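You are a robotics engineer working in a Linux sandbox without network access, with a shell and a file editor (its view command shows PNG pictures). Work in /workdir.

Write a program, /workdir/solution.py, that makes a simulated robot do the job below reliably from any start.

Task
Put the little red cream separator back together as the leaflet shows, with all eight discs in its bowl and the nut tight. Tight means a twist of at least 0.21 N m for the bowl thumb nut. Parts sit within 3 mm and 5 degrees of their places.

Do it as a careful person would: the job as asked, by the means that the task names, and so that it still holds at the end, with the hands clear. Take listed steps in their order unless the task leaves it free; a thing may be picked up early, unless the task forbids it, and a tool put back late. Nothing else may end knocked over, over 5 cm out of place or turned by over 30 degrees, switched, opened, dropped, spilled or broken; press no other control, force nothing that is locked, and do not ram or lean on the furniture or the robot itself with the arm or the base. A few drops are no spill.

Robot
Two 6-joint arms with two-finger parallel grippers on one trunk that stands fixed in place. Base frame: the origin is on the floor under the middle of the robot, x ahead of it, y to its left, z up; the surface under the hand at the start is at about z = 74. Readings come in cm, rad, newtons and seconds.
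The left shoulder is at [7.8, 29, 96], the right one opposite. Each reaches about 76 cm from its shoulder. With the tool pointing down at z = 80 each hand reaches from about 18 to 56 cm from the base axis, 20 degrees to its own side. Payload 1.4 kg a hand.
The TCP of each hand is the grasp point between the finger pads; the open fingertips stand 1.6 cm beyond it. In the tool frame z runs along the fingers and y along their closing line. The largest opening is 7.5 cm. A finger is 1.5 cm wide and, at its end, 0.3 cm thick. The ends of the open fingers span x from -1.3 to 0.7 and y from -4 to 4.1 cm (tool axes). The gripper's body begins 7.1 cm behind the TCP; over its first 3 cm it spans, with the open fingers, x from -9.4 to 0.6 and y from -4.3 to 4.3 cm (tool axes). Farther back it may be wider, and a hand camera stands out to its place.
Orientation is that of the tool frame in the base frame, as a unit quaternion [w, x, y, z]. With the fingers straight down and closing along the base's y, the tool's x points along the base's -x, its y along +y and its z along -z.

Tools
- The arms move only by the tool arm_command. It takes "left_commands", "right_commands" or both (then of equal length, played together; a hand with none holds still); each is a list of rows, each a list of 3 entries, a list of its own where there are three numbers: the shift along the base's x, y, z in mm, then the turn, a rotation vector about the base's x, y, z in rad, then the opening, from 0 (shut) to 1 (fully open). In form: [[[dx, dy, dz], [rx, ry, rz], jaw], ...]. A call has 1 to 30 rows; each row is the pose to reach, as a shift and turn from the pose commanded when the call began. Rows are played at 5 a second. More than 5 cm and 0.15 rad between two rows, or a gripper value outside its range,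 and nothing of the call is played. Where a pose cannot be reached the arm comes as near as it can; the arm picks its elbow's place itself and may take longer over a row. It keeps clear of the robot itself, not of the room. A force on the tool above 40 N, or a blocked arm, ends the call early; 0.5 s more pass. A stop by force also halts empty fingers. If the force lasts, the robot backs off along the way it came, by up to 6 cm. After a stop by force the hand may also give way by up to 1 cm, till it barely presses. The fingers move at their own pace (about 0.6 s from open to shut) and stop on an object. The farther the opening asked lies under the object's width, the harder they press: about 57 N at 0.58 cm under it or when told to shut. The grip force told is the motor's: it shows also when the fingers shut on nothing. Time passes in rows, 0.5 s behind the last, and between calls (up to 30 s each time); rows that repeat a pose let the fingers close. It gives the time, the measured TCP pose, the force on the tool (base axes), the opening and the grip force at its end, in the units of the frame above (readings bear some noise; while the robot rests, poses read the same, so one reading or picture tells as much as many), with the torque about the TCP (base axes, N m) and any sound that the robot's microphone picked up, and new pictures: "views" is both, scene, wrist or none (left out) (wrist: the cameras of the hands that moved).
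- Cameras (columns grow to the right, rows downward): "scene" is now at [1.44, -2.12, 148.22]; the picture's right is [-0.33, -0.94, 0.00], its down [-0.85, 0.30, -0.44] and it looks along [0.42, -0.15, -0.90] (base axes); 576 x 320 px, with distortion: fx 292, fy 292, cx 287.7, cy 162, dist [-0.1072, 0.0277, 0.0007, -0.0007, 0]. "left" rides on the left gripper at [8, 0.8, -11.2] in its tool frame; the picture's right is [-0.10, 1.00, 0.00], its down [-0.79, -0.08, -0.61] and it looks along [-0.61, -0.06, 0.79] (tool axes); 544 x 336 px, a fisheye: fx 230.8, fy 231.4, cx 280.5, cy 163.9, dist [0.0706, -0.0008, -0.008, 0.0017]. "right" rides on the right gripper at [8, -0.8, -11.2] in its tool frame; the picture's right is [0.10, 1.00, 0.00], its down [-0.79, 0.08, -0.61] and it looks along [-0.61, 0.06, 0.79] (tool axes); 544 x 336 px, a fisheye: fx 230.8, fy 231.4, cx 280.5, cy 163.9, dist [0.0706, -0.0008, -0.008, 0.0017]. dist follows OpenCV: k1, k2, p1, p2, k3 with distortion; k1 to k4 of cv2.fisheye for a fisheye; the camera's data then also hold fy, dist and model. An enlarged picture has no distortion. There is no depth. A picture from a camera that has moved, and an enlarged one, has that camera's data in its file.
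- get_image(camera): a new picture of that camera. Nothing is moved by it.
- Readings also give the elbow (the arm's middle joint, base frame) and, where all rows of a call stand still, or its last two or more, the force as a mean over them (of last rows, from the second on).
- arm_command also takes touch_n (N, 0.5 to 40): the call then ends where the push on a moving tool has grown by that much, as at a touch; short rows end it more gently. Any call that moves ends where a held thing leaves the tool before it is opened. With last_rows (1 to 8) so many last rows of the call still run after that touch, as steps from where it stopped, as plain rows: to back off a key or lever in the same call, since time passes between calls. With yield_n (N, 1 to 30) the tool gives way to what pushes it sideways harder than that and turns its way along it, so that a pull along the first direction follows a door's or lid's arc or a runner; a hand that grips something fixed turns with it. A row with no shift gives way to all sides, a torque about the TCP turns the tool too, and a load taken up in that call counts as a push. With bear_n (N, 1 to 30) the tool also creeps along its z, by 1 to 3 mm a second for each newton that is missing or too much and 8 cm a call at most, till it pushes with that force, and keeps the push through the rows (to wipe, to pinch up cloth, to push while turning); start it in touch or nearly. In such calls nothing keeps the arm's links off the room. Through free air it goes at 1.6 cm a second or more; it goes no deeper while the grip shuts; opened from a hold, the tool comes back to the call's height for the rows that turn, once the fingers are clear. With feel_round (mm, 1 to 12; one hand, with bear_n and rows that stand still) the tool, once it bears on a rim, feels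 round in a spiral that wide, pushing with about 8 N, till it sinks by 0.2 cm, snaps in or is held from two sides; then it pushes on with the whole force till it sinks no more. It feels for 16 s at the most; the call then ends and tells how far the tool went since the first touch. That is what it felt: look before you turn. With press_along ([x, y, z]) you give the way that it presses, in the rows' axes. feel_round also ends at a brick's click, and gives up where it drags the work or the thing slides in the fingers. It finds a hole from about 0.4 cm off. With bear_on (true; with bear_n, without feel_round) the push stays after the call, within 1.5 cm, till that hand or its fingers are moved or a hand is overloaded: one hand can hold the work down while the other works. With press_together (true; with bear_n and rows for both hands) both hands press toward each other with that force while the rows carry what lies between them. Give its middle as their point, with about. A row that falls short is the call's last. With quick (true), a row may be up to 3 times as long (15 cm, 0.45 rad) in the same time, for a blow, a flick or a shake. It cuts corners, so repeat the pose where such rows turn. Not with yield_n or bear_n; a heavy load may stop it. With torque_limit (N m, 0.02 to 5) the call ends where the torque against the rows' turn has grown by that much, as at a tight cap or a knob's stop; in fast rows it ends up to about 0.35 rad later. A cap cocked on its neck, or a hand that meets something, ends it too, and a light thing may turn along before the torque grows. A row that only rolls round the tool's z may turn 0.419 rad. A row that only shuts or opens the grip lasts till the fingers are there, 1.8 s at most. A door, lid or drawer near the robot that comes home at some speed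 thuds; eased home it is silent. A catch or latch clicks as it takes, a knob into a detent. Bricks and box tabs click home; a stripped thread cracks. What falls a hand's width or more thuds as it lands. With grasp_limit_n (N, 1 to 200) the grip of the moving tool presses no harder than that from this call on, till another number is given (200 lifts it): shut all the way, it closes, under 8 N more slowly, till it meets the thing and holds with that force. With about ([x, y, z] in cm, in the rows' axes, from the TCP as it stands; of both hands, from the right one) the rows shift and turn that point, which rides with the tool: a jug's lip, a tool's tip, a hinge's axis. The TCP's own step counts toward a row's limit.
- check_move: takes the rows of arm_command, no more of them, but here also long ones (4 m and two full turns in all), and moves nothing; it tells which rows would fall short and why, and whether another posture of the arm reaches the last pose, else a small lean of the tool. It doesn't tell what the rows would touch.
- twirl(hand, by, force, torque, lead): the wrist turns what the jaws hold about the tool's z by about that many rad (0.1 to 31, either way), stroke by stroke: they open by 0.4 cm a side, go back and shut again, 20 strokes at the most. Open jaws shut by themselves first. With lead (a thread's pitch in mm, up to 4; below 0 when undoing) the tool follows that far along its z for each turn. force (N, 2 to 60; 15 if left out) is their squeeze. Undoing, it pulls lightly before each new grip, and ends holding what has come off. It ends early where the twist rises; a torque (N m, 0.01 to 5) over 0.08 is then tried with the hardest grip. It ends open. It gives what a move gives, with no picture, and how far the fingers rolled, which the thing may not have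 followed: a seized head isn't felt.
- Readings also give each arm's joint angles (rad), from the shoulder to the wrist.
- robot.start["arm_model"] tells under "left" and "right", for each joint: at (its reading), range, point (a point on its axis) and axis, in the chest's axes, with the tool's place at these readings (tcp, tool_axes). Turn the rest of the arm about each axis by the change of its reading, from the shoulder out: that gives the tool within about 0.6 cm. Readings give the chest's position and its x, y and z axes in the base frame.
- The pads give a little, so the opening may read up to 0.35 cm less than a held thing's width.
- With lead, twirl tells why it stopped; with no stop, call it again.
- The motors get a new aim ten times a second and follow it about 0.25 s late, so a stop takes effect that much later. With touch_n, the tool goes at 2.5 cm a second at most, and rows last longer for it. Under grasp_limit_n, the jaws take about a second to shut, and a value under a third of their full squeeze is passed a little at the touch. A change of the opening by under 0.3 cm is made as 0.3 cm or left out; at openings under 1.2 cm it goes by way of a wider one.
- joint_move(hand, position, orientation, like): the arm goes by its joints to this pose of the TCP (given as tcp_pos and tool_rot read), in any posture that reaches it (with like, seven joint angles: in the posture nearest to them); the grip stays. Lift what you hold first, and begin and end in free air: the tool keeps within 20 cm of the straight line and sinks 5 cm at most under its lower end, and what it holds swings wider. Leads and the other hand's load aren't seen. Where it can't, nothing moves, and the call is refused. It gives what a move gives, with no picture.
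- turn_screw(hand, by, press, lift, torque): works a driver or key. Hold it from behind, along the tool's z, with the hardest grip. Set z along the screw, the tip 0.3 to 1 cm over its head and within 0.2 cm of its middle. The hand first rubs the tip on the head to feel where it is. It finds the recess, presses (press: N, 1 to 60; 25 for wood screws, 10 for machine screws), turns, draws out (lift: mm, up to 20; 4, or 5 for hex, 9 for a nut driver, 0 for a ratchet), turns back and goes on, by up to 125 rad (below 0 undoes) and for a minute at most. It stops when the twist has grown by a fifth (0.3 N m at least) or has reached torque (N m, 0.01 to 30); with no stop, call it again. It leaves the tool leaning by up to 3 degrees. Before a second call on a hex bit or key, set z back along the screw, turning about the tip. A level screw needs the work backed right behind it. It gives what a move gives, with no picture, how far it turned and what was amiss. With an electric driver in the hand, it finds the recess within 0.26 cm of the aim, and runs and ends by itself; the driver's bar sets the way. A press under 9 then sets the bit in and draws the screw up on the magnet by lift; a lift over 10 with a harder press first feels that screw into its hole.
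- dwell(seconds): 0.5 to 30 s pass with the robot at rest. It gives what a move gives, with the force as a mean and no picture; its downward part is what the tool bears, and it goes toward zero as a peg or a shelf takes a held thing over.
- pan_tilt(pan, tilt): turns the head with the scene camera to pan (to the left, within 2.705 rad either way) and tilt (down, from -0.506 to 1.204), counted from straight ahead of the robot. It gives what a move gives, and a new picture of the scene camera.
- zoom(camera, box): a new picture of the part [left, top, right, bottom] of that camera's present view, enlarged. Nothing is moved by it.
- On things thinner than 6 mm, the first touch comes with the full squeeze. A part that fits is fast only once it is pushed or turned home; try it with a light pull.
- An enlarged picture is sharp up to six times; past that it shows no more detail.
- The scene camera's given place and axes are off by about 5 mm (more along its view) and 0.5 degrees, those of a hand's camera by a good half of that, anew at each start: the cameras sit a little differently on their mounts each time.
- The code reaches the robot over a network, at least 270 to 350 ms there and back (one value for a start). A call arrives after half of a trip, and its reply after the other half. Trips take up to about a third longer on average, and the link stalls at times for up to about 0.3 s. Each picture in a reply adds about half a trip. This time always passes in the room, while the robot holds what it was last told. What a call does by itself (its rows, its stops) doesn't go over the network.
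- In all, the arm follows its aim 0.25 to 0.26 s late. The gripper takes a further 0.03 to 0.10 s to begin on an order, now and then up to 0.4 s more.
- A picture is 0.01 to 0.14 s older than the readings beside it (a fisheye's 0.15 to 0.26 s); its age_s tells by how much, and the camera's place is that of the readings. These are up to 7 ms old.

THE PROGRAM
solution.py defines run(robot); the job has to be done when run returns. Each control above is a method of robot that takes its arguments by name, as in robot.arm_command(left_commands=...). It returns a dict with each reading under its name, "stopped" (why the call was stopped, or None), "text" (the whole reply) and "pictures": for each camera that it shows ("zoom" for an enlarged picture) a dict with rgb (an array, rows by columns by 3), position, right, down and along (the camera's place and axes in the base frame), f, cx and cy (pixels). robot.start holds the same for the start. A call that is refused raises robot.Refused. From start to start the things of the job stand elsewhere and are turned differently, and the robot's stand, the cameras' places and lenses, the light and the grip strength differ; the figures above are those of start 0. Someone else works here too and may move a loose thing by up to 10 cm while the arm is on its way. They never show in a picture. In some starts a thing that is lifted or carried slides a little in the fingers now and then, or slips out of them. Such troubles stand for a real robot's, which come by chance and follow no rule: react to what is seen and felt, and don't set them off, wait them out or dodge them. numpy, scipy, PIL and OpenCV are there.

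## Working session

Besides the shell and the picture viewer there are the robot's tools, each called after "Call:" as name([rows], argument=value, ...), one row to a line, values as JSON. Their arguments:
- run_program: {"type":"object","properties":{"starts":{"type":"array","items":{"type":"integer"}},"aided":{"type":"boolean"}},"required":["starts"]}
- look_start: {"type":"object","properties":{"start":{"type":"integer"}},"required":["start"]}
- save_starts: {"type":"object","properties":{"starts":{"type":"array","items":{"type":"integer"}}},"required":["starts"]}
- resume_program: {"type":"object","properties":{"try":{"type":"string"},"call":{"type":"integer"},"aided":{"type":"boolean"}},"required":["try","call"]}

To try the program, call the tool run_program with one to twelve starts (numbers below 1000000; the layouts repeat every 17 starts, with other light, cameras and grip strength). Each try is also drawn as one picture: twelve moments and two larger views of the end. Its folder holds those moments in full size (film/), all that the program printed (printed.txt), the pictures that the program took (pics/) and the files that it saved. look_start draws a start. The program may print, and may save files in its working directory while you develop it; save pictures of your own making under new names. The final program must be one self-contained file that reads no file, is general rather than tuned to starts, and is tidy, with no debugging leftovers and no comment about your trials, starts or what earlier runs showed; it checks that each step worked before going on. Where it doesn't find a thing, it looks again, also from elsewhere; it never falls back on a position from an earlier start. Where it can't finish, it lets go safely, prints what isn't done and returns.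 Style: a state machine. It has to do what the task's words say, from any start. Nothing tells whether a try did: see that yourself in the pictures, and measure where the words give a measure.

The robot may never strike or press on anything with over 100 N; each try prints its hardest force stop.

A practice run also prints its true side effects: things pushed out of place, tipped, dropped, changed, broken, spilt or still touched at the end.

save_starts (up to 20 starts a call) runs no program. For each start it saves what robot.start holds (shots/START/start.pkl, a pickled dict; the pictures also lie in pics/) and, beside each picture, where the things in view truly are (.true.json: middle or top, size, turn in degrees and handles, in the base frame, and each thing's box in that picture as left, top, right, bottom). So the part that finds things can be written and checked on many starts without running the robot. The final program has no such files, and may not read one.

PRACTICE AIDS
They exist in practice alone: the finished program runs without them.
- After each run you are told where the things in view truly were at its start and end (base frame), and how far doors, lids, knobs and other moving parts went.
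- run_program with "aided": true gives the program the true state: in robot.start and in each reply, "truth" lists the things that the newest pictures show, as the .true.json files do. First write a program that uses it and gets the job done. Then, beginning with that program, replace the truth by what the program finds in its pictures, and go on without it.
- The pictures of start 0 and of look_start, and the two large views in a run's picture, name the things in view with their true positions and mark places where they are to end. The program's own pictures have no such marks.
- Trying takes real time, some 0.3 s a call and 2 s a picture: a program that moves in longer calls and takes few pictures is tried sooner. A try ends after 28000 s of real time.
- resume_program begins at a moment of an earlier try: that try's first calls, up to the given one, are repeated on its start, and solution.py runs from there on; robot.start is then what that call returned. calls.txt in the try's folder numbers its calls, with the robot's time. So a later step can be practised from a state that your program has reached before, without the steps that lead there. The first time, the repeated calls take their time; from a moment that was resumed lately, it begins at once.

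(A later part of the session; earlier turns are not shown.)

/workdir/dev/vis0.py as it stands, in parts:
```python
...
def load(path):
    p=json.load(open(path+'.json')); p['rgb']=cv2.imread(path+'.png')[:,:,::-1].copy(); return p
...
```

View /workdir/start0/pics/000_scene.png

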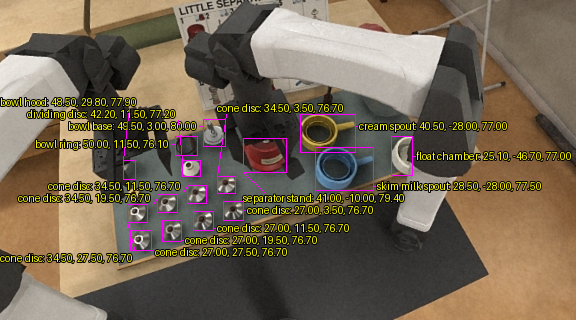

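```bash
cd /workdir && cat dev/base.py dev/e4.py dev/tab.py dev/mont.py; ls dev/out runs/007_start6 runs/007_start6/pics runs/005_start14 runs/004_start14/pics | head -150; python3 dev/tab.py | head -60
```

```text
import numpy as np, cv2, json, pickle, time
from scipy.spatial.transform import Rotation as Rot
np.set_printoptions(precision=2,suppress=True,linewidth=160)
R0=np.diag([-1.,1,-1])
def tool(head,tilt):
    return Rot.from_euler('ZY',[head,-tilt],degrees=True).as_matrix()@R0
def q2R(q): return Rot.from_quat([q[1],q[2],q[3],q[0]]).as_matrix()
def rv(R): return Rot.from_matrix(R).as_rotvec()
class Dev:
    def __init__(s,robot):
        s.r=robot; s.last=dict(robot.start); s.log=[]; s.n=0
        s.cmd={h:s.pose(h) for h in('left','right')}; s.jaw={'left':1.,'right':1.}
    def pose(s,h): return np.array(s.last[h+'_tcp_pos']),q2R(s.last[h+'_tool_rot'])
    def call(s,name,**k):
        r=getattr(s.r,name)(**k); s.n+=1
        s.last.update({a:b for a,b in r.items() if a!='pictures'})
        s.log.append((s.n,name,k,{a:b for a,b in r.items() if a!='pictures'}))
        return r
    def go(s,h,p,R=None,jaw=None,step=3.,hold=1,show=True,**k):
        p0,Rc=s.cmd[h]; p=np.array(p,float); R=Rc if R is None else R
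        if jaw is not None: s.jaw[h]=jaw
        w=rv(R@Rc.T); d=p-p0
        n=int(max(1,np.ceil(np.linalg.norm(d)/step),np.ceil(np.linalg.norm(w)/0.13)))
        i=0
        while i<n:
            m=min(28-hold,n-i)
            rows=[[list(d*10*j/n),list(w*j/n),s.jaw[h]] for j in range(1,m+1)]
            i+=m
            if i==n: rows+=[rows[-1]]*hold
            r=s.call('arm_command',**{h+'_commands':rows},**k)
            if r['stopped']: print('STOPPED',r['stopped']); break
        s.cmd[h]=(p,R)
        pm,Rm=s.pose(h)
        if show: print(s.n,h,'cmd',p,'err',pm-p,'roterr',np.degrees(rv(Rm@R.T)),'F',r[h+'_force'],'w',r[h+'_width'],'q',r[h+'_joint angles'])
        return r
    def pic(s,c): 
        r=s.call('get_image',camera=c); return r['pictures'][c]
    def zoom(s,c,box): return s.call('zoom',camera=c,box=[float(b) for b in box])['pictures']['zoom']
    def done(s): pickle.dump(s.log,open('log.pkl','wb'))
def project(p,X):
    X=np.atleast_2d(X)-p['position']; c=np.stack([X@p['right'],X@p['down'],X@p['along']],1)
    m=p.get('model'); fy=p.get('fy',p['f'])
    if m=='fisheye':
        r=np.hypot(c[:,0],c[:,1]); t=np.arctan2(r,c[:,2]); k=p['dist']
        s=t*(1+k[0]*t**2+k[1]*t**4+k[2]*t**6+k[3]*t**8)/np.maximum(r,1e-9); x,y=c[:,0]*s,c[:,1]*s
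    else:
        x,y=c[:,0]/c[:,2],c[:,1]/c[:,2]
        if m=='radial':
            k=p['dist']; r2=x*x+y*y; s=1+k[0]*r2+k[1]*r2**2+k[4]*r2**3
            x,y=x*s+2*k[2]*x*y+k[3]*(r2+2*x*x),y*s+k[2]*(r2+2*y*y)+2*k[3]*x*y
    return np.stack([p['f']*x+p['cx'],fy*y+p['cy']],1)
def zoom_at(d,c,p,X,k):
    u=project(p,X)[0]; H,W=p['rgb'].shape[:2]; w,h=W/k/2,H/k/2
    u=np.clip(u,[w,h],[W-w,H-h])
    return d.zoom(c,[u[0]-w,u[1]-h,u[0]+w,u[1]+h])
def run(robot):
    t0=time.time(); d=Dev(robot); out={'start':robot.start}
    rows={}
    for h,s in(('left',1),('right',-1)):
        p0,Rc=d.cmd[h]; p=np.array([14,s*62.,104]); R=tool(s*76,0); w=rv(R@Rc.T)
        mid=np.array([31,s*45.,104]) if abs(p0[1])<35 else (p0+p)/2
        pts=[p0+(mid-p0)*k/9 for k in range(1,10)]+[mid+(p-mid)*k/6 for k in range(1,7)]
        rows[h+'_commands']=[[list((q-p0)*10),list(w*(k+1)/15),1.] for k,q in enumerate(pts)]
    r=d.call('arm_command',**rows); out['read']=dict(d.last)
    r=d.call('pan_tilt',pan=-0.3,tilt=1.0); out['scene']=p=r['pictures']['scene']; out['text']=r['text']
    rgb=p['rgb'].astype(float); red=((rgb[...,0]>1.9*rgb[...,1])&(rgb[...,0]>60)).astype(np.uint8)
    out['z']=[]
    T={t['name']:t for t in r['truth']}; c=np.array(T['separator stand']['centre']); out['truth']=r['truth']
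    for dx,dy,z,k in [(-2,30,76,3),(-2,0,78,3),(-2,-33,77,3),(23,-9,82,6)]:
        out['z'].append(zoom_at(d,'scene',p,np.array([c[0]+dx,c[1]+dy,z]),k*292/p['f']))
    pickle.dump(out,open('data.pkl','wb')); print('real',round(t0%10000),round(time.time()-t0))
import json,pickle,collections
for i in range(17):
    d={}
    for c in ['scene','left','right']:
        for t in json.load(open(f'shots/{i}/pics/000_{c}.true.json'))['things']:
            d[(t['name'],tuple(t['centre']))]=t
    s=pickle.load(open(f'shots/{i}/start.pkl','rb'))
    print('==',i,s['left_tcp_pos'],s['left_tool_rot'],s['right_tcp_pos'],s['right_tool_rot'],s['chest position'],s['pictures']['scene']['position'],s['pictures']['scene']['f'],s['pictures']['left']['f'])
    cd=[k[1][:2] for k in d if k[0]=='cone disc']
    print('   '+'; '.join(f"{k[0]} {k[1]} {t['yaw']}" for k,t in d.items() if k[0]!='cone disc'), 'discs',cd[:1],len(cd))
names={}
for i in range(17):
    for c in ['scene','left','right']:
        for t in json.load(open(f'shots/{i}/pics/000_{c}.true.json'))['things']:
            names.setdefault(t['name'],t)
for n,t in names.items(): print(t)
import sys
from PIL import Image
def mont(files,out,cols=2,scale=1.0):
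    ims=[Image.open(f).convert('RGB') for f in files]
    if scale!=1: ims=[i.resize((int(i.width*scale),int(i.height*scale)),Image.LANCZOS) for i in ims]
    w=max(i.width for i in ims);h=max(i.height for i in ims)
    rows=(len(ims)+cols-1)//cols
    W=Image.new('RGB',(w*cols,h*rows))
    for j,im in enumerate(ims): W.paste(im,(w*(j%cols),h*(j//cols)))
    W.save(out)
if __name__=='__main__':
    mont(sys.argv[4:],sys.argv[1],int(sys.argv[2]),float(sys.argv[3]))
dev/out:
a.png
b.png
cam14.pkl
groups.pkl
loc5.pkl
scenes0.png
scenes1.png

runs/004_start14/pics:
000_left.json
000_left.png
000_right.json
000_right.png
000_scene.json
000_scene.png
001_zoom.json
001_zoom.png
002_zoom.json
002_zoom.png
003_zoom.json
003_zoom.png
004_zoom.json
004_zoom.png
005_zoom.json
005_zoom.png
006_zoom.json
006_zoom.png
007_zoom.json
007_zoom.png
008_zoom.json
008_zoom.png
009_zoom.json
009_zoom.png
010_zoom.json
010_zoom.png
011_right.json
011_right.png
013_right.json
013_right.png
014_right.json
014_right.png
015_zoom.json
015_zoom.png
017_zoom.json
017_zoom.png
018_right.json
018_right.png
019_zoom.json
019_zoom.png
020_zoom.json
020_zoom.png
021_zoom.json
021_zoom.png
022_zoom.json
022_zoom.png
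023_zoom.json
023_zoom.png
024_zoom.json
024_zoom.png
026_right.json
026_right.png
027_left.json
027_left.png
029_left.json
029_left.png
030_left.json
030_left.png
031_zoom.json
031_zoom.png
032_left.json
032_left.png
034_left.json
034_left.png
034_scene.json
034_scene.png
035_zoom.json
035_zoom.png

runs/005_start14:
calls.txt
data.pkl
film
film.png
log.pkl
pics
printed.txt
solution.py

runs/007_start6:
calls.txt
data.pkl
film
film.png
pics
printed.txt
solution.py

runs/007_start6/pics:
000_left.json
000_left.png
000_right.json
000_right.png
000_scene.json
000_scene.png
002_scene.json
002_scene.png
003_zoom.json
003_zoom.png
004_zoom.json
004_zoom.png
005_zoom.json
005_zoom.png
006_zoom.json
006_zoom.png
== 0 [30.06, 14.5, 99.51] [0.001, 0.001, 1.0, -0.004] [26.4, -7.23, 99.46] [0.003, -0.002, 1.0, -0.001] [0.01, 0.01, 96.0] [  1.44  -2.12 148.22] 292.0 230.8
   separator stand (41.0, -10.0, 79.4) -90.0; bowl base (49.5, 3.0, 80.0) -90.0; bowl ring (50.0, 11.5, 76.1) -90.0; dividing disc (42.2, 11.5, 77.2) -90.0; bowl hood (48.5, 29.8, 77.9) -52.0; skim milk spout (28.5, -28.0, 77.5) -90.0; cream spout (40.5, -28.0, 77.0) -90.0; float chamber (25.1, -46.7, 77.0) -132.0 discs [(27.0, 3.5)] 8
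== 1 [30.69, 25.16, 102.09] [0.004, 0.0, 1.0, 0.001] [26.47, -6.3, 99.39] [-0.004, -0.003, 1.0, -0.008] [0.01, -0.0, 95.99] [  2.39  -0.93 148.87] 275.8 230.8
   separator stand (49.7, -0.8, 79.4) -89.0; bowl base (57.9, 12.4, 80.0) -89.0; bowl ring (58.3, 20.9, 76.1) -89.0; dividing disc (50.5, 20.8, 77.2) -89.0; bowl hood (58.5, 33.4, 77.9) -79.0; skim milk spout (37.5, -19.0, 77.5) -89.0; cream spout (49.5, -18.8, 77.0) -89.0; float chamber (34.0, -43.7, 77.0) 33.0 discs [(35.4, 12.5)] 8
== 2 [30.27, 14.02, 99.49] [0.001, 0.002, 1.0, -0.003] [30.24, -13.97, 102.02] [-0.001, -0.002, 1.0, 0.002] [0.0, 0.01, 96.0] [  1.34  -2.63 148.31] 283.0 230.8
   separator stand (44.9, -10.5, 79.4) -90.0; bowl base (53.5, 2.5, 80.0) -90.0; bowl ring (54.0, 11.0, 76.1) -90.0; dividing disc (46.2, 11.0, 77.2) -90.0; bowl hood (60.1, 21.4, 77.7) -163.0; skim milk spout (32.3, -28.5, 77.5) -90.0; cream spout (44.3, -28.6, 77.0) -90.0; float chamber (30.0, -49.8, 77.0) -36.0 discs [(31.0, 3.1)] 8
== 3 [26.41, 7.27, 99.5] [0.003, 0.002, 1.0, 0.001] [31.47, -23.71, 103.01] [0.0, 0.0, 1.0, 0.003] [0.0, 0.01, 96.02] [  1.24  -2.63 148.24] 298.5 230.8
   separator stand (40.0, -17.5, 79.4) -89.0; bowl base (48.3, -4.4, 80.0) -89.0; bowl ring (48.7, 4.1, 76.1) -89.0; dividing disc (40.9, 4.0, 77.2) -89.0; bowl hood (54.4, 20.7, 77.8) -180.0; skim milk spout (27.7, -35.7, 77.5) -89.0; cream spout (39.7, -35.5, 77.0) -89.0; float chamber (27.5, -56.8, 77.0) -104.0 discs [(25.8, -4.2)] 8
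== 4 [28.76, 16.96, 99.54] [0.001, 0.001, 1.0, -0.003] [29.94, -14.83, 99.43] [0.0, -0.002, 1.0, -0.002] [-0.01, 0.0, 96.0] [  2.06  -1.3  148.59] 277.3 230.8
   separator stand (46.0, -10.0, 79.4) -90.0; bowl base (54.5, 3.0, 80.0) -90.0; bowl ring (55.0, 11.5, 76.1) -90.0; dividing disc (47.2, 11.5, 77.2) -90.0; bowl hood (50.8, 30.3, 77.9) -15.0; skim milk spout (33.5, -28.1, 77.5) -90.0; cream spout (45.5, -28.1, 77.0) -90.0; float chamber (31.8, -47.6, 77.0) -5.0 discs [(32.0, 3.5)] 8
== 5 [25.23, 10.39, 103.07] [-0.001, 0.002, 1.0, -0.003] [31.3, -11.7, 99.45] [0.002, -0.002, 1.0, -0.002] [-0.0, -0.01, 96.0] [  1.78  -2.24 148.57] 231.6 230.8
   separator stand (44.8, -10.3, 79.4) -90.0; bowl base (45.5, 3.0, 79.8) -168.0; bowl ring (53.6, 11.3, 76.1) -90.0; dividing disc (45.8, 11.2, 77.2) -90.0; bowl hood (53.8, 23.1, 77.9) -77.0; skim milk spout (32.4, -28.4, 77.5) -90.0; cream spout (44.4, -28.4, 77.0) -90.0; float chamber (29.9, -53.4, 77.0) -113.0 discs [(30.7, 3.1)] 8
== 6 [27.01, 2.79, 99.64] [-0.003, 0.002, 1.0, -0.004] [28.81, -16.83, 99.5] [0.0, -0.001, 1.0, 0.003] [-0.01, 0.0, 96.0] [  1.74  -2.04 148.47] 229.9 230.8
   separator stand (46.0, -20.0, 79.4) -90.0; bowl base (50.6, -7.4, 79.8) 144.0; bowl ring (55.0, 1.5, 76.1) -90.0; dividing disc (47.2, 1.5, 77.2) -90.0; bowl hood (49.9, 10.5, 77.9) -113.0; skim milk spout (33.5, -38.0, 77.5) -90.0; cream spout (45.5, -38.0, 77.0) -90.0; float chamber (32.3, -63.4, 77.0) -116.0 discs [(32.0, -6.5)] 8
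== 7 [26.99, 4.46, 101.77] [0.003, 0.002, 1.0, -0.002] [33.73, -28.58, 99.51] [0.002, -0.001, 1.0, 0.003] [0.01, 0.0, 96.01] [  2.3   -2.29 149.1 ] 238.1 230.8
   separator stand (46.0, -20.0, 79.4) -90.0; bowl base (57.4, -7.0, 79.8) -94.0; bowl ring (55.0, 1.5, 76.1) -90.0; dividing disc (47.2, 1.5, 77.2) -90.0; bowl hood (56.5, 12.2, 77.9) 117.0; skim milk spout (33.5, -38.1, 77.5) -90.0; cream spout (45.5, -38.1, 77.0) -90.0; float chamber (32.0, -65.7, 77.0) 152.0 discs [(32.0, -6.5)] 8
== 8 [27.92, 43.84, 99.27] [0.002, -0.002, 1.0, 0.007] [30.06, -13.97, 101.58] [-0.008, -0.002, 1.0, -0.003] [-0.01, -0.01, 96.0] [  1.48  -1.67 148.16] 238.9 230.8
   separator stand (40.3, -14.7, 79.4) -88.0; bowl base (42.8, -0.6, 79.8) 91.0; bowl ring (48.7, 7.1, 76.1) -88.0; dividing disc (40.9, 6.9, 77.2) -88.0; bowl hood (51.3, 16.2, 77.9) 178.0; skim milk spout (28.4, -33.1, 77.5) -88.0; cream spout (40.4, -32.7, 77.0) -88.0; float chamber (29.1, -56.7, 77.0) 81.0 discs [(25.9, -1.6)] 8
== 9 [26.79, 5.73, 99.5] [0.003, 0.001, 1.0, -0.002] [30.74, -24.66, 99.47] [0.0, 0.0, 1.0, 0.003] [-0.01, -0.01, 96.01] [  1.58  -2.11 148.35] 252.8 230.8
   separator stand (41.0, -20.0, 79.4) -90.0; bowl base (49.5, -7.0, 80.0) -90.0; bowl ring (50.0, 1.5, 76.1) -90.0; dividing disc (42.2, 1.5, 77.2) -90.0; bowl hood (49.8, 15.4, 77.9) 11.0; skim milk spout (28.5, -38.0, 77.5) -90.0; cream spout (40.5, -38.0, 77.0) -90.0; float chamber (28.1, -66.4, 76.8) -1.0 discs [(27.0, -6.5)] 8
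== 10 [26.83, 5.41, 99.51] [0.002, 0.001, 1.0, 0.001] [30.06, -14.34, 102.35] [0.0, -0.002, 1.0, 0.004] [-0.01, 0.01, 96.0] [  1.12  -2.79 148.2 ] 294.6 230.8
   separator stand (41.0, -15.0, 79.4) -90.0; bowl base (49.5, -2.0, 80.0) -90.0; bowl ring (50.0, 6.5, 76.1) -90.0; dividing disc (42.2, 6.5, 77.2) -90.0; bowl hood (47.1, 15.8, 77.9) -11.0; skim milk spout (28.5, -33.1, 77.5) -90.0; cream spout (40.5, -33.1, 77.0) -90.0; float chamber (29.6, -61.4, 76.8) -59.0 discs [(27.0, -1.5)] 8
== 11 [32.01, 23.27, 99.47] [0.002, 0.0, 1.0, 0.003] [29.09, -42.03, 99.18] [0.002, 0.001, 1.0, -0.007] [0.01, 0.01, 96.0] [  2.41  -1.22 148.93] 287.6 230.8
   separator stand (50.1, -0.6, 79.4) -90.0; bowl base (58.5, 12.4, 80.0) -90.0; bowl ring (59.0, 20.9, 76.1) -90.0; dividing disc (51.2, 20.9, 77.2) -90.0; bowl hood (63.1, 34.1, 77.9) 81.0; skim milk spout (37.7, -18.7, 77.5) -90.0; cream spout (49.7, -18.7, 77.0) -90.0; float chamber (34.2, -41.1, 77.0) 168.0 discs [(36.0, 12.8)] 8
== 12 [30.44, 13.46, 99.51] [-0.001, 0.002, 1.0, -0.003] [31.2, -11.89, 99.49] [0.001, -0.002, 1.0, -0.002] [0.01, 0.01, 95.99] [  1.68  -2.29 148.49] 219.5 230.8
   separator stand (41.0, -10.0, 79.4) -90.0; bowl base (49.5, 3.0, 80.0) -90.0; bowl ring (50.0, 11.5, 76.1) -90.0; dividing disc (42.2, 11.5, 77.2) -90.0; bowl hood (54.3, 22.7, 77.9) 176.0; skim milk spout (27.6, -27.4, 77.5) -81.0; cream spout (40.5, -28.1, 77.0) -90.0; float chamber (27.2, -51.8, 77.0) 129.0 discs [(27.0, 3.5)] 8
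== 13 [27.06, 19.52, 102.87] [-0.003, 0.003, 1.0, 0.003] [28.18, -43.54, 99.31] [0.003, 0.001, 1.0, -0.007] [-0.0, 0.01, 96.0] [  2.23  -0.97 148.7 ] 265.0 230.8
   separator stand (45.4, -5.1, 79.4) -90.0; bowl base (54.0, 7.8, 80.0) -90.0; bowl ring (54.6, 16.3, 76.1) -90.0; dividing disc (46.8, 16.3, 77.2) -90.0; bowl hood (59.1, 31.4, 77.9) 123.0; skim milk spout (32.8, -23.1, 77.5) -90.0; cream spout (44.8, -23.2, 77.0) -90.0; float chamber (31.6, -45.1, 77.0) 180.0 discs [(31.6, 8.5)] 8
== 14 [27.76, 44.12, 99.36] [0.002, -0.001, 1.0, 0.007] [24.08, -47.75, 103.36] [0.003, 0.001, 1.0, -0.009] [-0.02, 0.01, 96.01] [  2.43  -2.79 149.46] 297.9 230.8
   separator stand (51.0, -15.0, 79.4) -90.0; bowl base (52.7, -1.4, 79.8) 90.0; bowl ring (60.0, 6.5, 76.1) -90.0; dividing disc (52.2, 6.5, 77.2) -90.0; bowl hood (56.2, 14.6, 77.9) 85.0; skim milk spout (38.5, -33.1, 77.5) -90.0; cream spout (50.5, -33.1, 77.0) -90.0; float chamber (38.4, -57.7, 77.0) 91.0 discs [(37.0, -1.5)] 8
== 15 [29.37, 41.27, 99.23] [0.0, -0.002, 1.0, 0.007] [31.7, -23.46, 99.49] [0.0, 0.0, 1.0, 0.002] [-0.02, -0.01, 96.01] [  1.65  -2.23 148.44] 230.2 230.8
   separator stand (45.9, -21.4, 79.4) -90.0; bowl base (57.5, -11.9, 79.8) 178.0; bowl ring (55.0, 0.1, 76.1) -90.0; dividing disc (47.2, 0.1, 77.2) -90.0; bowl hood (55.5, 12.6, 77.9) 96.0; skim milk spout (33.4, -39.5, 77.5) -90.0; cream spout (45.4, -39.5, 77.0) -90.0; float chamber (29.4, -58.9, 77.0) 159.0 discs [(32.0, -7.9)] 8
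== 16 [28.81, 17.1, 99.47] [0.003, 0.0, 1.0, 0.002] [26.54, -7.07, 99.6] [0.004, -0.001, 1.0, 0.002] [-0.01, -0.0, 95.99] [  2.95   0.21 149.44] 226.0 230.8
   separator stand (51.0, -5.0, 79.4) -90.0; bowl base (55.2, 7.8, 79.8) -126.0; bowl ring (60.0, 16.5, 76.1) -90.0; dividing disc (52.2, 16.5, 77.2) -90.0; bowl hood (65.9, 28.6, 77.8) -150.0; skim milk spout (38.5, -23.0, 77.5) -90.0; cream spout (50.5, -23.0, 77.0) -90.0; float chamber (36.2, -42.8, 77.0) -25.0 discs [(37.0, 8.5)] 8
{'name': 'separator stand', 'centre': [41.0, -10.0, 79.4], 'size': [13.6, 13.6, 9.0], 'yaw': -90.0, 'tilt': 0, 'foot_top_z': [74.9, 83.9], 'box': [243, 138, 286, 172]}
{'name': 'bowl base', 'centre': [49.5, 3.0, 80.0], 'size': [6.2, 6.2, 9.8], 'yaw': -90.0, 'tilt': 0, 'foot_top_z': [75.1, 84.8], 'box': [203, 119, 225, 146]}
{'name': 'bowl ring', 'centre': [50.0, 11.5, 76.1], 'size': [5.9, 5.9, 0.4], 'yaw': -90.0, 'tilt': 0, 'foot_top_z': [75.9, 76.3], 'box': [175, 136, 197, 155]}
{'name': 'cone disc', 'centre': [27.0, 3.5, 76.7], 'size': [4.9, 4.9, 1.2], 'yaw': -90.0, 'tilt': 0, 'foot_top_z': [76.1, 77.3], 'box': [223, 201, 243, 220]}
{'name': 'dividing disc', 'centre': [42.2, 11.5, 77.2], 'size': [4.9, 4.9, 2.2], 'yaw': -90.0, 'tilt': 0, 'foot_top_z': [76.1, 78.3], 'box': [182, 160, 200, 176]}
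{'name': 'bowl hood', 'centre': [48.5, 29.8, 77.9], 'size': [5.9, 5.9, 6.0], 'yaw': -52.0, 'tilt': 0, 'foot_top_z': [74.9, 80.9], 'box': [123, 160, 135, 179]}
{'name': 'skim milk spout', 'centre': [28.5, -28.0, 77.5], 'size': [16.5, 10.4, 5.2], 'yaw': -90.0, 'tilt': 0, 'foot_top_z': [74.9, 80.1], 'box': [315, 147, 373, 190]}
{'name': 'cream spout', 'centre': [40.5, -28.0, 77.0], 'size': [16.5, 10.4, 4.2], 'yaw': -90.0, 'tilt': 0, 'foot_top_z': [74.9, 79.1], 'box': [300, 114, 355, 152]}
{'name': 'float chamber', 'centre': [25.1, -46.7, 77.0], 'size': [10.4, 10.4, 4.3], 'yaw': -132.0, 'tilt': 0, 'foot_top_z': [74.9, 79.2], 'box': [391, 136, 412, 175]}
```

```bash
cd /workdir && python3 - <<'E'
import pickle,numpy as np
from PIL import Image
d=pickle.load(open('runs/005_start14/data.pkl','rb'))
print(type(d), d.keys() if isinstance(d,dict) else len(d))
import os
print(sorted(os.listdir('runs/005_start14/pics'))[-60:])
E
python3 dev/mont.py dev/out/a.png 2 1 runs/007_start6/pics/002_scene.png runs/007_start6/pics/003_zoom.png runs/007_start6/pics/004_zoom.png runs/007_start6/pics/005_zoom.png runs/007_start6/pics/006_zoom.png runs/007_start11/pics/006_zoom.png
```

```text
<class 'tuple'> 2
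['039_right.json', '039_right.png', '040_right.json', '040_right.png', '042_zoom.json', '042_zoom.png', '043_right.json', '043_right.png', '044_zoom.json', '044_zoom.png', '045_right.json', '045_right.png', '047_zoom.json', '047_zoom.png', '048_right.json', '048_right.png', '049_right.json', '049_right.png', '051_zoom.json', '051_zoom.png', '052_zoom.json', '052_zoom.png', '053_right.json', '053_right.png', '054_zoom.json', '054_zoom.png', '055_right.json', '055_right.png', '057_zoom.json', '057_zoom.png', '058_right.json', '058_right.png', '059_zoom.json', '059_zoom.png', '060_right.json', '060_right.png', '062_right.json', '062_right.png', '063_right.json', '063_right.png', '065_right.json', '065_right.png', '066_right.json', '066_right.png', '068_right.json', '068_right.png', '069_right.json', '069_right.png', '071_right.json', '071_right.png', '072_right.json', '072_right.png', '073_right.json', '073_right.png', '075_right.json', '075_right.png', '076_right.json', '076_right.png', '077_right.json', '077_right.png']
```

View /workdir/dev/out/a.png

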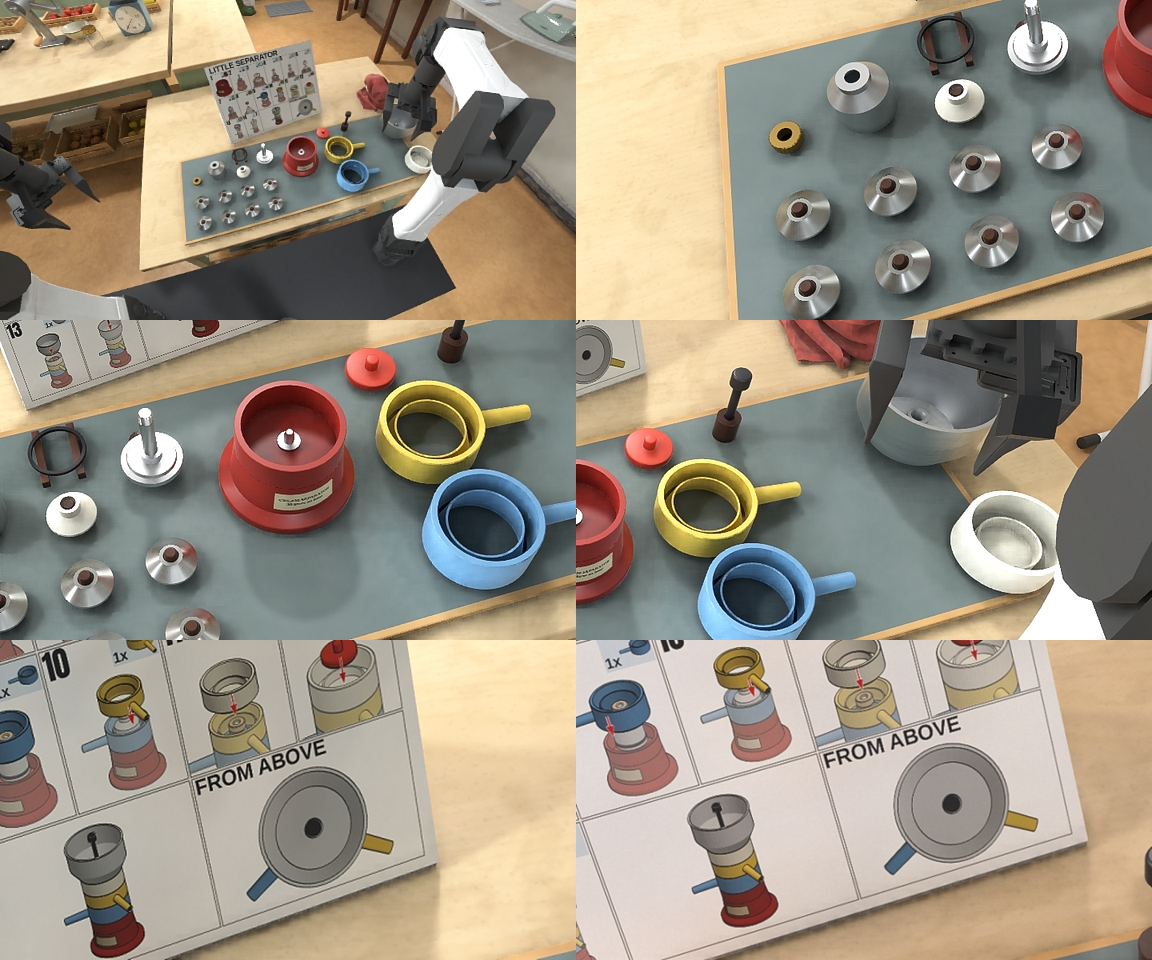

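```bash
cd /workdir && cat dev/e3.py dev/g7.py dev/g8.py dev/g6.py; ls runs/006_start0/pics | grep png; cat dev/e2.py
```

```text
def run(robot):
    d=Dev(robot); L='left'; R='right'; T=[]; pics={}
    def timed(name,f):
        t=time.time(); c=d.last['clock']; r=f(); print(name,'real %.2f sim %.2f'%(time.time()-t,d.last['clock']-c)); return r
    timed('dwell5',lambda:d.call('dwell',seconds=5))
    timed('go',lambda:d.go(R,(33,-12,104),tool(0,20),show=False))
    timed('go',lambda:d.go(L,(38,2,108),tool(-80,45),show=False))
    pics['l0']=timed('img',lambda:d.pic(L)); pics['l0z']=timed('zoom',lambda:d.zoom(L,[130,20,430,320])); pics['read0']=dict(d.last)
    timed('scene',lambda:d.pic('scene')); timed('szoom',lambda:d.zoom('scene',[200,100,300,155]))
    d.go(L,(28,25,100),tool(0,0),show=False)
    d.go(R,(30,-30,92),tool(-60,0),show=False)
    for j in (1,.5,0):
        d.go(R,(30,-30,92),jaw=j,hold=5,show=False); pics[f'r{j}']=d.zoom(R,[130,36,430,336]); pics[f'read{j}r']=dict(d.last)
    d.go(R,(45,-20,98),tool(15,25),jaw=1,show=False)
    rec=[]
    p0=np.array((45,-20,98.))
    for ax in range(3):
        for s in [.1,.2,.3,.4,.5,.6,.5,.4,.3,.2,.1,0,-.2,-.4,0]:
            p=p0+s*np.eye(3)[ax]; d.go(R,p,hold=0,show=False); rec.append((d.cmd[R],dict(d.last)))
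    t=time.time(); c=d.last['clock']
    rng=np.random.default_rng(0)
    for i in range(25):
        p=p0+rng.uniform(-4,4,3)*[1,2,1]; d.go(R,p,tool(15+rng.uniform(-20,20),30+rng.uniform(-10,10)),hold=i%3,show=False); rec.append((d.cmd[R],dict(d.last)))
    print('moves real %.2f sim %.2f'%(time.time()-t,d.last['clock']-c))
    d.call('dwell',seconds=3); rec.append((d.cmd[R],dict(d.last)))
    pickle.dump((pics,rec,robot.start),open('data.pkl','wb'))
import sys; sys.path.insert(0,'dev')
from vis0 import *
import pickle,glob
from base import q2R,rv
pics,rec,st=pickle.load(open(glob.glob('runs/006*/data.pkl')[0],'rb'))
J=[0,1,3,4,5,6]
def fk(m,q):
    R=np.eye(3);t=np.zeros(3); A=[];Pp=[]
    for j,qq in zip(J,q):
        a=R@np.array(m['axis'][j]); a/=np.linalg.norm(a); p=R@np.array(m['point'][j])+t; A.append(a);Pp.append(p+[0,0,96])
        Q=Rot.from_rotvec(a*(qq-m['at'][j])).as_matrix(); R=Q@R; t=Q@(t-p)+p
    return R@np.array(m['tcp'])+t+[0,0,96],R@np.array(m['tool_axes']).T,np.array(A),np.array(Pp)
m=st['arm_model']['right']; prev=None
for i,((pc,Rc),r) in enumerate(rec):
    q=np.array(r['right_joint angles'])[J]; p=np.array(r['right_tcp_pos']); R=q2R(r['right_tool_rot']); _,_,A,Pp=fk(m,q)
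    Jq=np.vstack([np.cross(A,p-Pp).T,A.T]); e=np.linalg.solve(Jq,np.r_[pc-p,rv(Rc@R.T)])
    if prev is not None and (i in range(15,30,2) or i in range(30,45,2) or i>52): print(i,'cmd',(pc-[45,-20,98]).round(1),'pos',(p-[45,-20,98]).round(2),'lag',(e*1e3).round(0).astype(int),'dq',((q-prev)*1e3).round(0).astype(int))
    prev=q
z=[]
for f,box in [('runs/004_start14/pics/022_zoom',(250,90,430,300)),('runs/004_start14/pics/024_zoom',(110,130,290,340))]:
    im=load(f)['rgb'][box[1]:box[3],box[0]:box[2]]; z.append(cv2.resize((255*np.clip(im/110.,0,1)).astype(np.uint8),None,fx=2.5,fy=2.5,interpolation=cv2.INTER_CUBIC))
im=load('runs/004_start14/pics/008_zoom')['rgb'][0:210,360:540]; z.append(cv2.resize((255*np.clip(im/130.,0,1)).astype(np.uint8),None,fx=2.5,fy=2.5,interpolation=cv2.INTER_CUBIC))
cv2.imwrite('dev/out/a.png',np.hstack(z)[:,:,::-1])
import sys; sys.path.insert(0,'dev')
from vis0 import *
import pickle,glob
from base import q2R,rv
def toolcam(p,side):
    p=dict(p); s=1 if side=='left' else -1
    p.update(position=[8,.8*s,-11.2],right=[-.1*s,.995,0],down=[-.787,-.079*s,-.612],along=[-.609,-.061*s,.791]); return Cam(p)
def ray(c,u): d=np.array([(u[0]-c.cx)/c.f,(u[1]-c.cy)/c.f,1])@c.M; return d/np.linalg.norm(d)
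def tri(obs):
    # obs: (cam,uv,sign,width) -> point with y measured outward from the inner face
    A=np.zeros((3,3));b=np.zeros(3)
    for c,u,s,w in obs:
        S=np.array([1,s,1]); d=ray(c,u)*S; o=c.C*S-[0,w/2,0]; Pm=np.eye(3)-np.outer(d,d); A+=Pm;b+=Pm@o
    return np.linalg.solve(A,b).round(2)
a=toolcam(load('runs/004_start14/pics/022_zoom'),'right'); b=toolcam(load('runs/004_start14/pics/024_zoom'),'right')
A=lambda x,y:(x/2.5+250,y/2.5+90); B=lambda x,y:((x-450)/2.5+110,y/2.5+130)
for n,u,v in [('tip in',A(350,61),B(562,58)),('tip out',A(305,56),B(602,55)),('far corner',A(358,215),B(525,185)),('knee out',A(110,293),B(782,298))]:
    print(n,tri([(a,u,-1,7.5),(b,v,1,7.5)]))
pics,rec,st=pickle.load(open(glob.glob('runs/006*/data.pkl')[0],'rb'))
R=q2R(pics['read1r']['right_tool_rot']); p=pics['r1']; print((p['position']-pics['read1r']['right_tcp_pos'])@R,np.array([p['right'],p['down'],p['along']])@R, pics['read0r']['right_width'],pics['read0.5r']['right_width'])
c=toolcam(pics['l0z'],'left')
for n,u,v in [('tip in',(196,211),(349,211)),('root outer',(30,382),(529,362)),('root inner',(112,374),(458,363)),('knee',(135,272),(426,278)),('pad far',(187,300),(355,290)),('far root',(188,402),(374,365)),('pad near root',(160,414),(405,362))]:
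    print(n,tri([(c,u,-1,7.5),(c,v,1,7.5)]))
import sys; sys.path.insert(0,'dev')
from shapes0 import *
import pickle
groups,W=pickle.load(open('dev/out/groups.pkl','rb')); cams=[c for g in groups[1:] for c in g]
def unwarp(cam,c,R,z0,z1,k):
    d=np.array(c)-cam.C; d[2]=0; d/=np.linalg.norm(d); s=np.array([d[1],-d[0],0])
    r,z=np.meshgrid(np.arange(-R,R,1/k),np.arange(z1,z0,-1/k)); u=cam.project(np.array(c)+r[...,None]*s+z[...,None]*[0,0,1]).astype(np.float32)
    im=cv2.remap(cam.rgb,u,None,cv2.INTER_CUBIC); im=(255*(im/255.)**.7).astype(np.uint8)
    for zz in range(int(np.ceil(z0)),int(z1)+1):
        for rr in range(-int(R),int(R)+1): cv2.drawMarker(im,(int((rr+R)*k),int((z1-zz)*k)),(0,255,0) if zz%5 and rr else (255,0,0),cv2.MARKER_CROSS,5)
    return im
L=[(cams[2],(52.7,-1.4,74.9),3.5,-1,10.5,50),(cams[17],(52.7,-1.4,74.9),3.5,-1,10.5,50),(cams[10],(60.9,-37.8,74.9),2,-1,12.5,42.6),(cams[13],(51,-15,74.9),7.5,-2,11,44.2)]
L[2]=(cams[9],)+L[2][1:]
ims=[unwarp(*l) for l in L]; h=max(i.shape[0] for i in ims)
cv2.imwrite('dev/out/a.png',np.hstack([np.pad(i,((0,h-i.shape[0]),(0,4),(0,0))) for i in ims])[:,:,::-1])
000_left.png
000_right.png
000_scene.png
006_left.png
007_zoom.png
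008_scene.png
009_zoom.png
014_zoom.png
016_zoom.png
019_zoom.png
def run(robot):
    d=Dev(robot); S={'left':np.array([6,30.]),'right':np.array([6,-30.])}; idx=[]
    def az(h,p): return np.degrees(np.arctan2(p[1]-S[h][1],p[0]-S[h][0]))
    def visit(h,p,dh,tilt,looks=()):
        r=d.go(h,p,tool(az(h,p)+dh,tilt),views='wrist',hold=2,show=False); pic=r['pictures'][h]
        idx.append(dict(h=h,n=d.n,pic=pic,read=dict(d.last),cmd=d.cmd[h],zooms=[]))
        for X,k in looks:
            u=project(pic,np.array(X))[0]; w=272/k; u=np.clip(u,[w,w],[544-w,336-w])
            idx[-1]['zooms'].append(d.zoom(h,[u[0]-w,u[1]-w,u[0]+w,u[1]+w]))
    L='left'; R='right'
    visit(L,(35,25,98),0,0)
    visit(L,(44,25,82),0,40,[((50.3,25,75.5),5)])
    visit(L,(48,17,84),0,45,[((56.2,14.6,78),3)])
    visit(L,(40,12,84),0,40,[((44.5,6.5,77),4)])
    visit(L,(48,9,83),0,45,[((52.2,6.5,77),4),((60,6.5,76),5)])
    visit(L,(46,3,86),0,50,[((52.7,-1.4,80),2.2)])
    for p,dh,t in [((50,10,90),0,20),((55,8,84),0,30),((45,15,84),0,0),((45,15,84),30,0),((45,15,84),-30,0),((45,15,90),-60,0),((37,20,83),0,0),((37,0,83),0,0),((37,0,88),0,20),((44,0,90),20,20),((44,0,95),-20,30),((44,-8,95),0,35),((46,-10,92),0,45),((40,-5,100),0,10),((35,10,95),0,-10),((35,25,100),0,0)]:
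        visit(L,p,dh,t)
    d.go(L,(25,45,100),tool(0,0),show=False)
    visit(R,(35,-45,100),0,0)
    visit(R,(47,-56,92),0,30,[((54,-61,79),2)])
    visit(R,(44,-53,85),0,50,[((54,-61,79),2)])
    visit(R,(36,-55,86),0,10,[((38.4,-57.7,77),2)])
    visit(R,(44,-45,92),0,20)
    visit(R,(55,-37,86),0,50,[((60.9,-37.8,80),2.5),((61,-28,76),4)])
    visit(R,(50,-30,86),0,15,[((50.5,-30,77),2)])
    visit(R,(38,-30,86),0,0,[((38.5,-30,77),2)])
    visit(R,(40,-18,88),0,45,[((51,-15,79),1.8)])
    for p,dh,t in [((50,-15,90),0,10),((50,-15,95),30,10),((50,-15,95),-30,10),((46,-15,95),60,0),((46,-15,95),-60,0),((50,-15,102),0,30),((50,-15,108),0,45),((45,-2,92),0,20),((42,5,86),0,25),((37,-1,84),0,0),((37,-15,84),0,0),((37,-15,92),0,20),((35,-35,98),0,0)]:
        visit(R,p,dh,t)
    pickle.dump((idx,robot.start),open('data.pkl','wb'))
    d.done()
```

```bash
cd /workdir && python3 dev/mont.py dev/out/a.png 3 0.9 runs/006_start0/pics/007_zoom.png runs/006_start0/pics/014_zoom.png runs/006_start0/pics/016_zoom.png runs/005_start14/pics/044_zoom.png runs/005_start14/pics/047_zoom.png runs/005_start14/pics/051_zoom.png; ls runs/005_start14/pics/*zoom.png; python3 dev/g8.py
```

```text
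runs/005_start14/pics/004_zoom.png
runs/005_start14/pics/006_zoom.png
runs/005_start14/pics/009_zoom.png
runs/005_start14/pics/011_zoom.png
runs/005_start14/pics/012_zoom.png
runs/005_start14/pics/015_zoom.png
runs/005_start14/pics/042_zoom.png
runs/005_start14/pics/044_zoom.png
runs/005_start14/pics/047_zoom.png
runs/005_start14/pics/051_zoom.png
runs/005_start14/pics/052_zoom.png
runs/005_start14/pics/054_zoom.png
runs/005_start14/pics/057_zoom.png
runs/005_start14/pics/059_zoom.png
tip in [0.37 0.06 1.64]
tip out [0.3  0.38 1.81]
far corner [-0.57 -0.01  1.39]
knee out [ 0.3   0.86 -0.83]
[  8.03  -0.86 -11.1 ] [[ 0.1   1.    0.  ]
 [-0.79  0.08 -0.61]
 [-0.61  0.06  0.79]] 0.0 3.79
tip in [ 1.69 -0.67  0.06]
root outer [ 1.66  1.85 -7.16]
root inner [-1.48  2.09 -5.04]
knee [ 2.66 -0.01 -5.01]
pad far [ 1.1  -1.13 -4.13]
far root [ 0.01 -1.18 -6.47]
pad near root [ 1.77 -1.14 -7.62]
```

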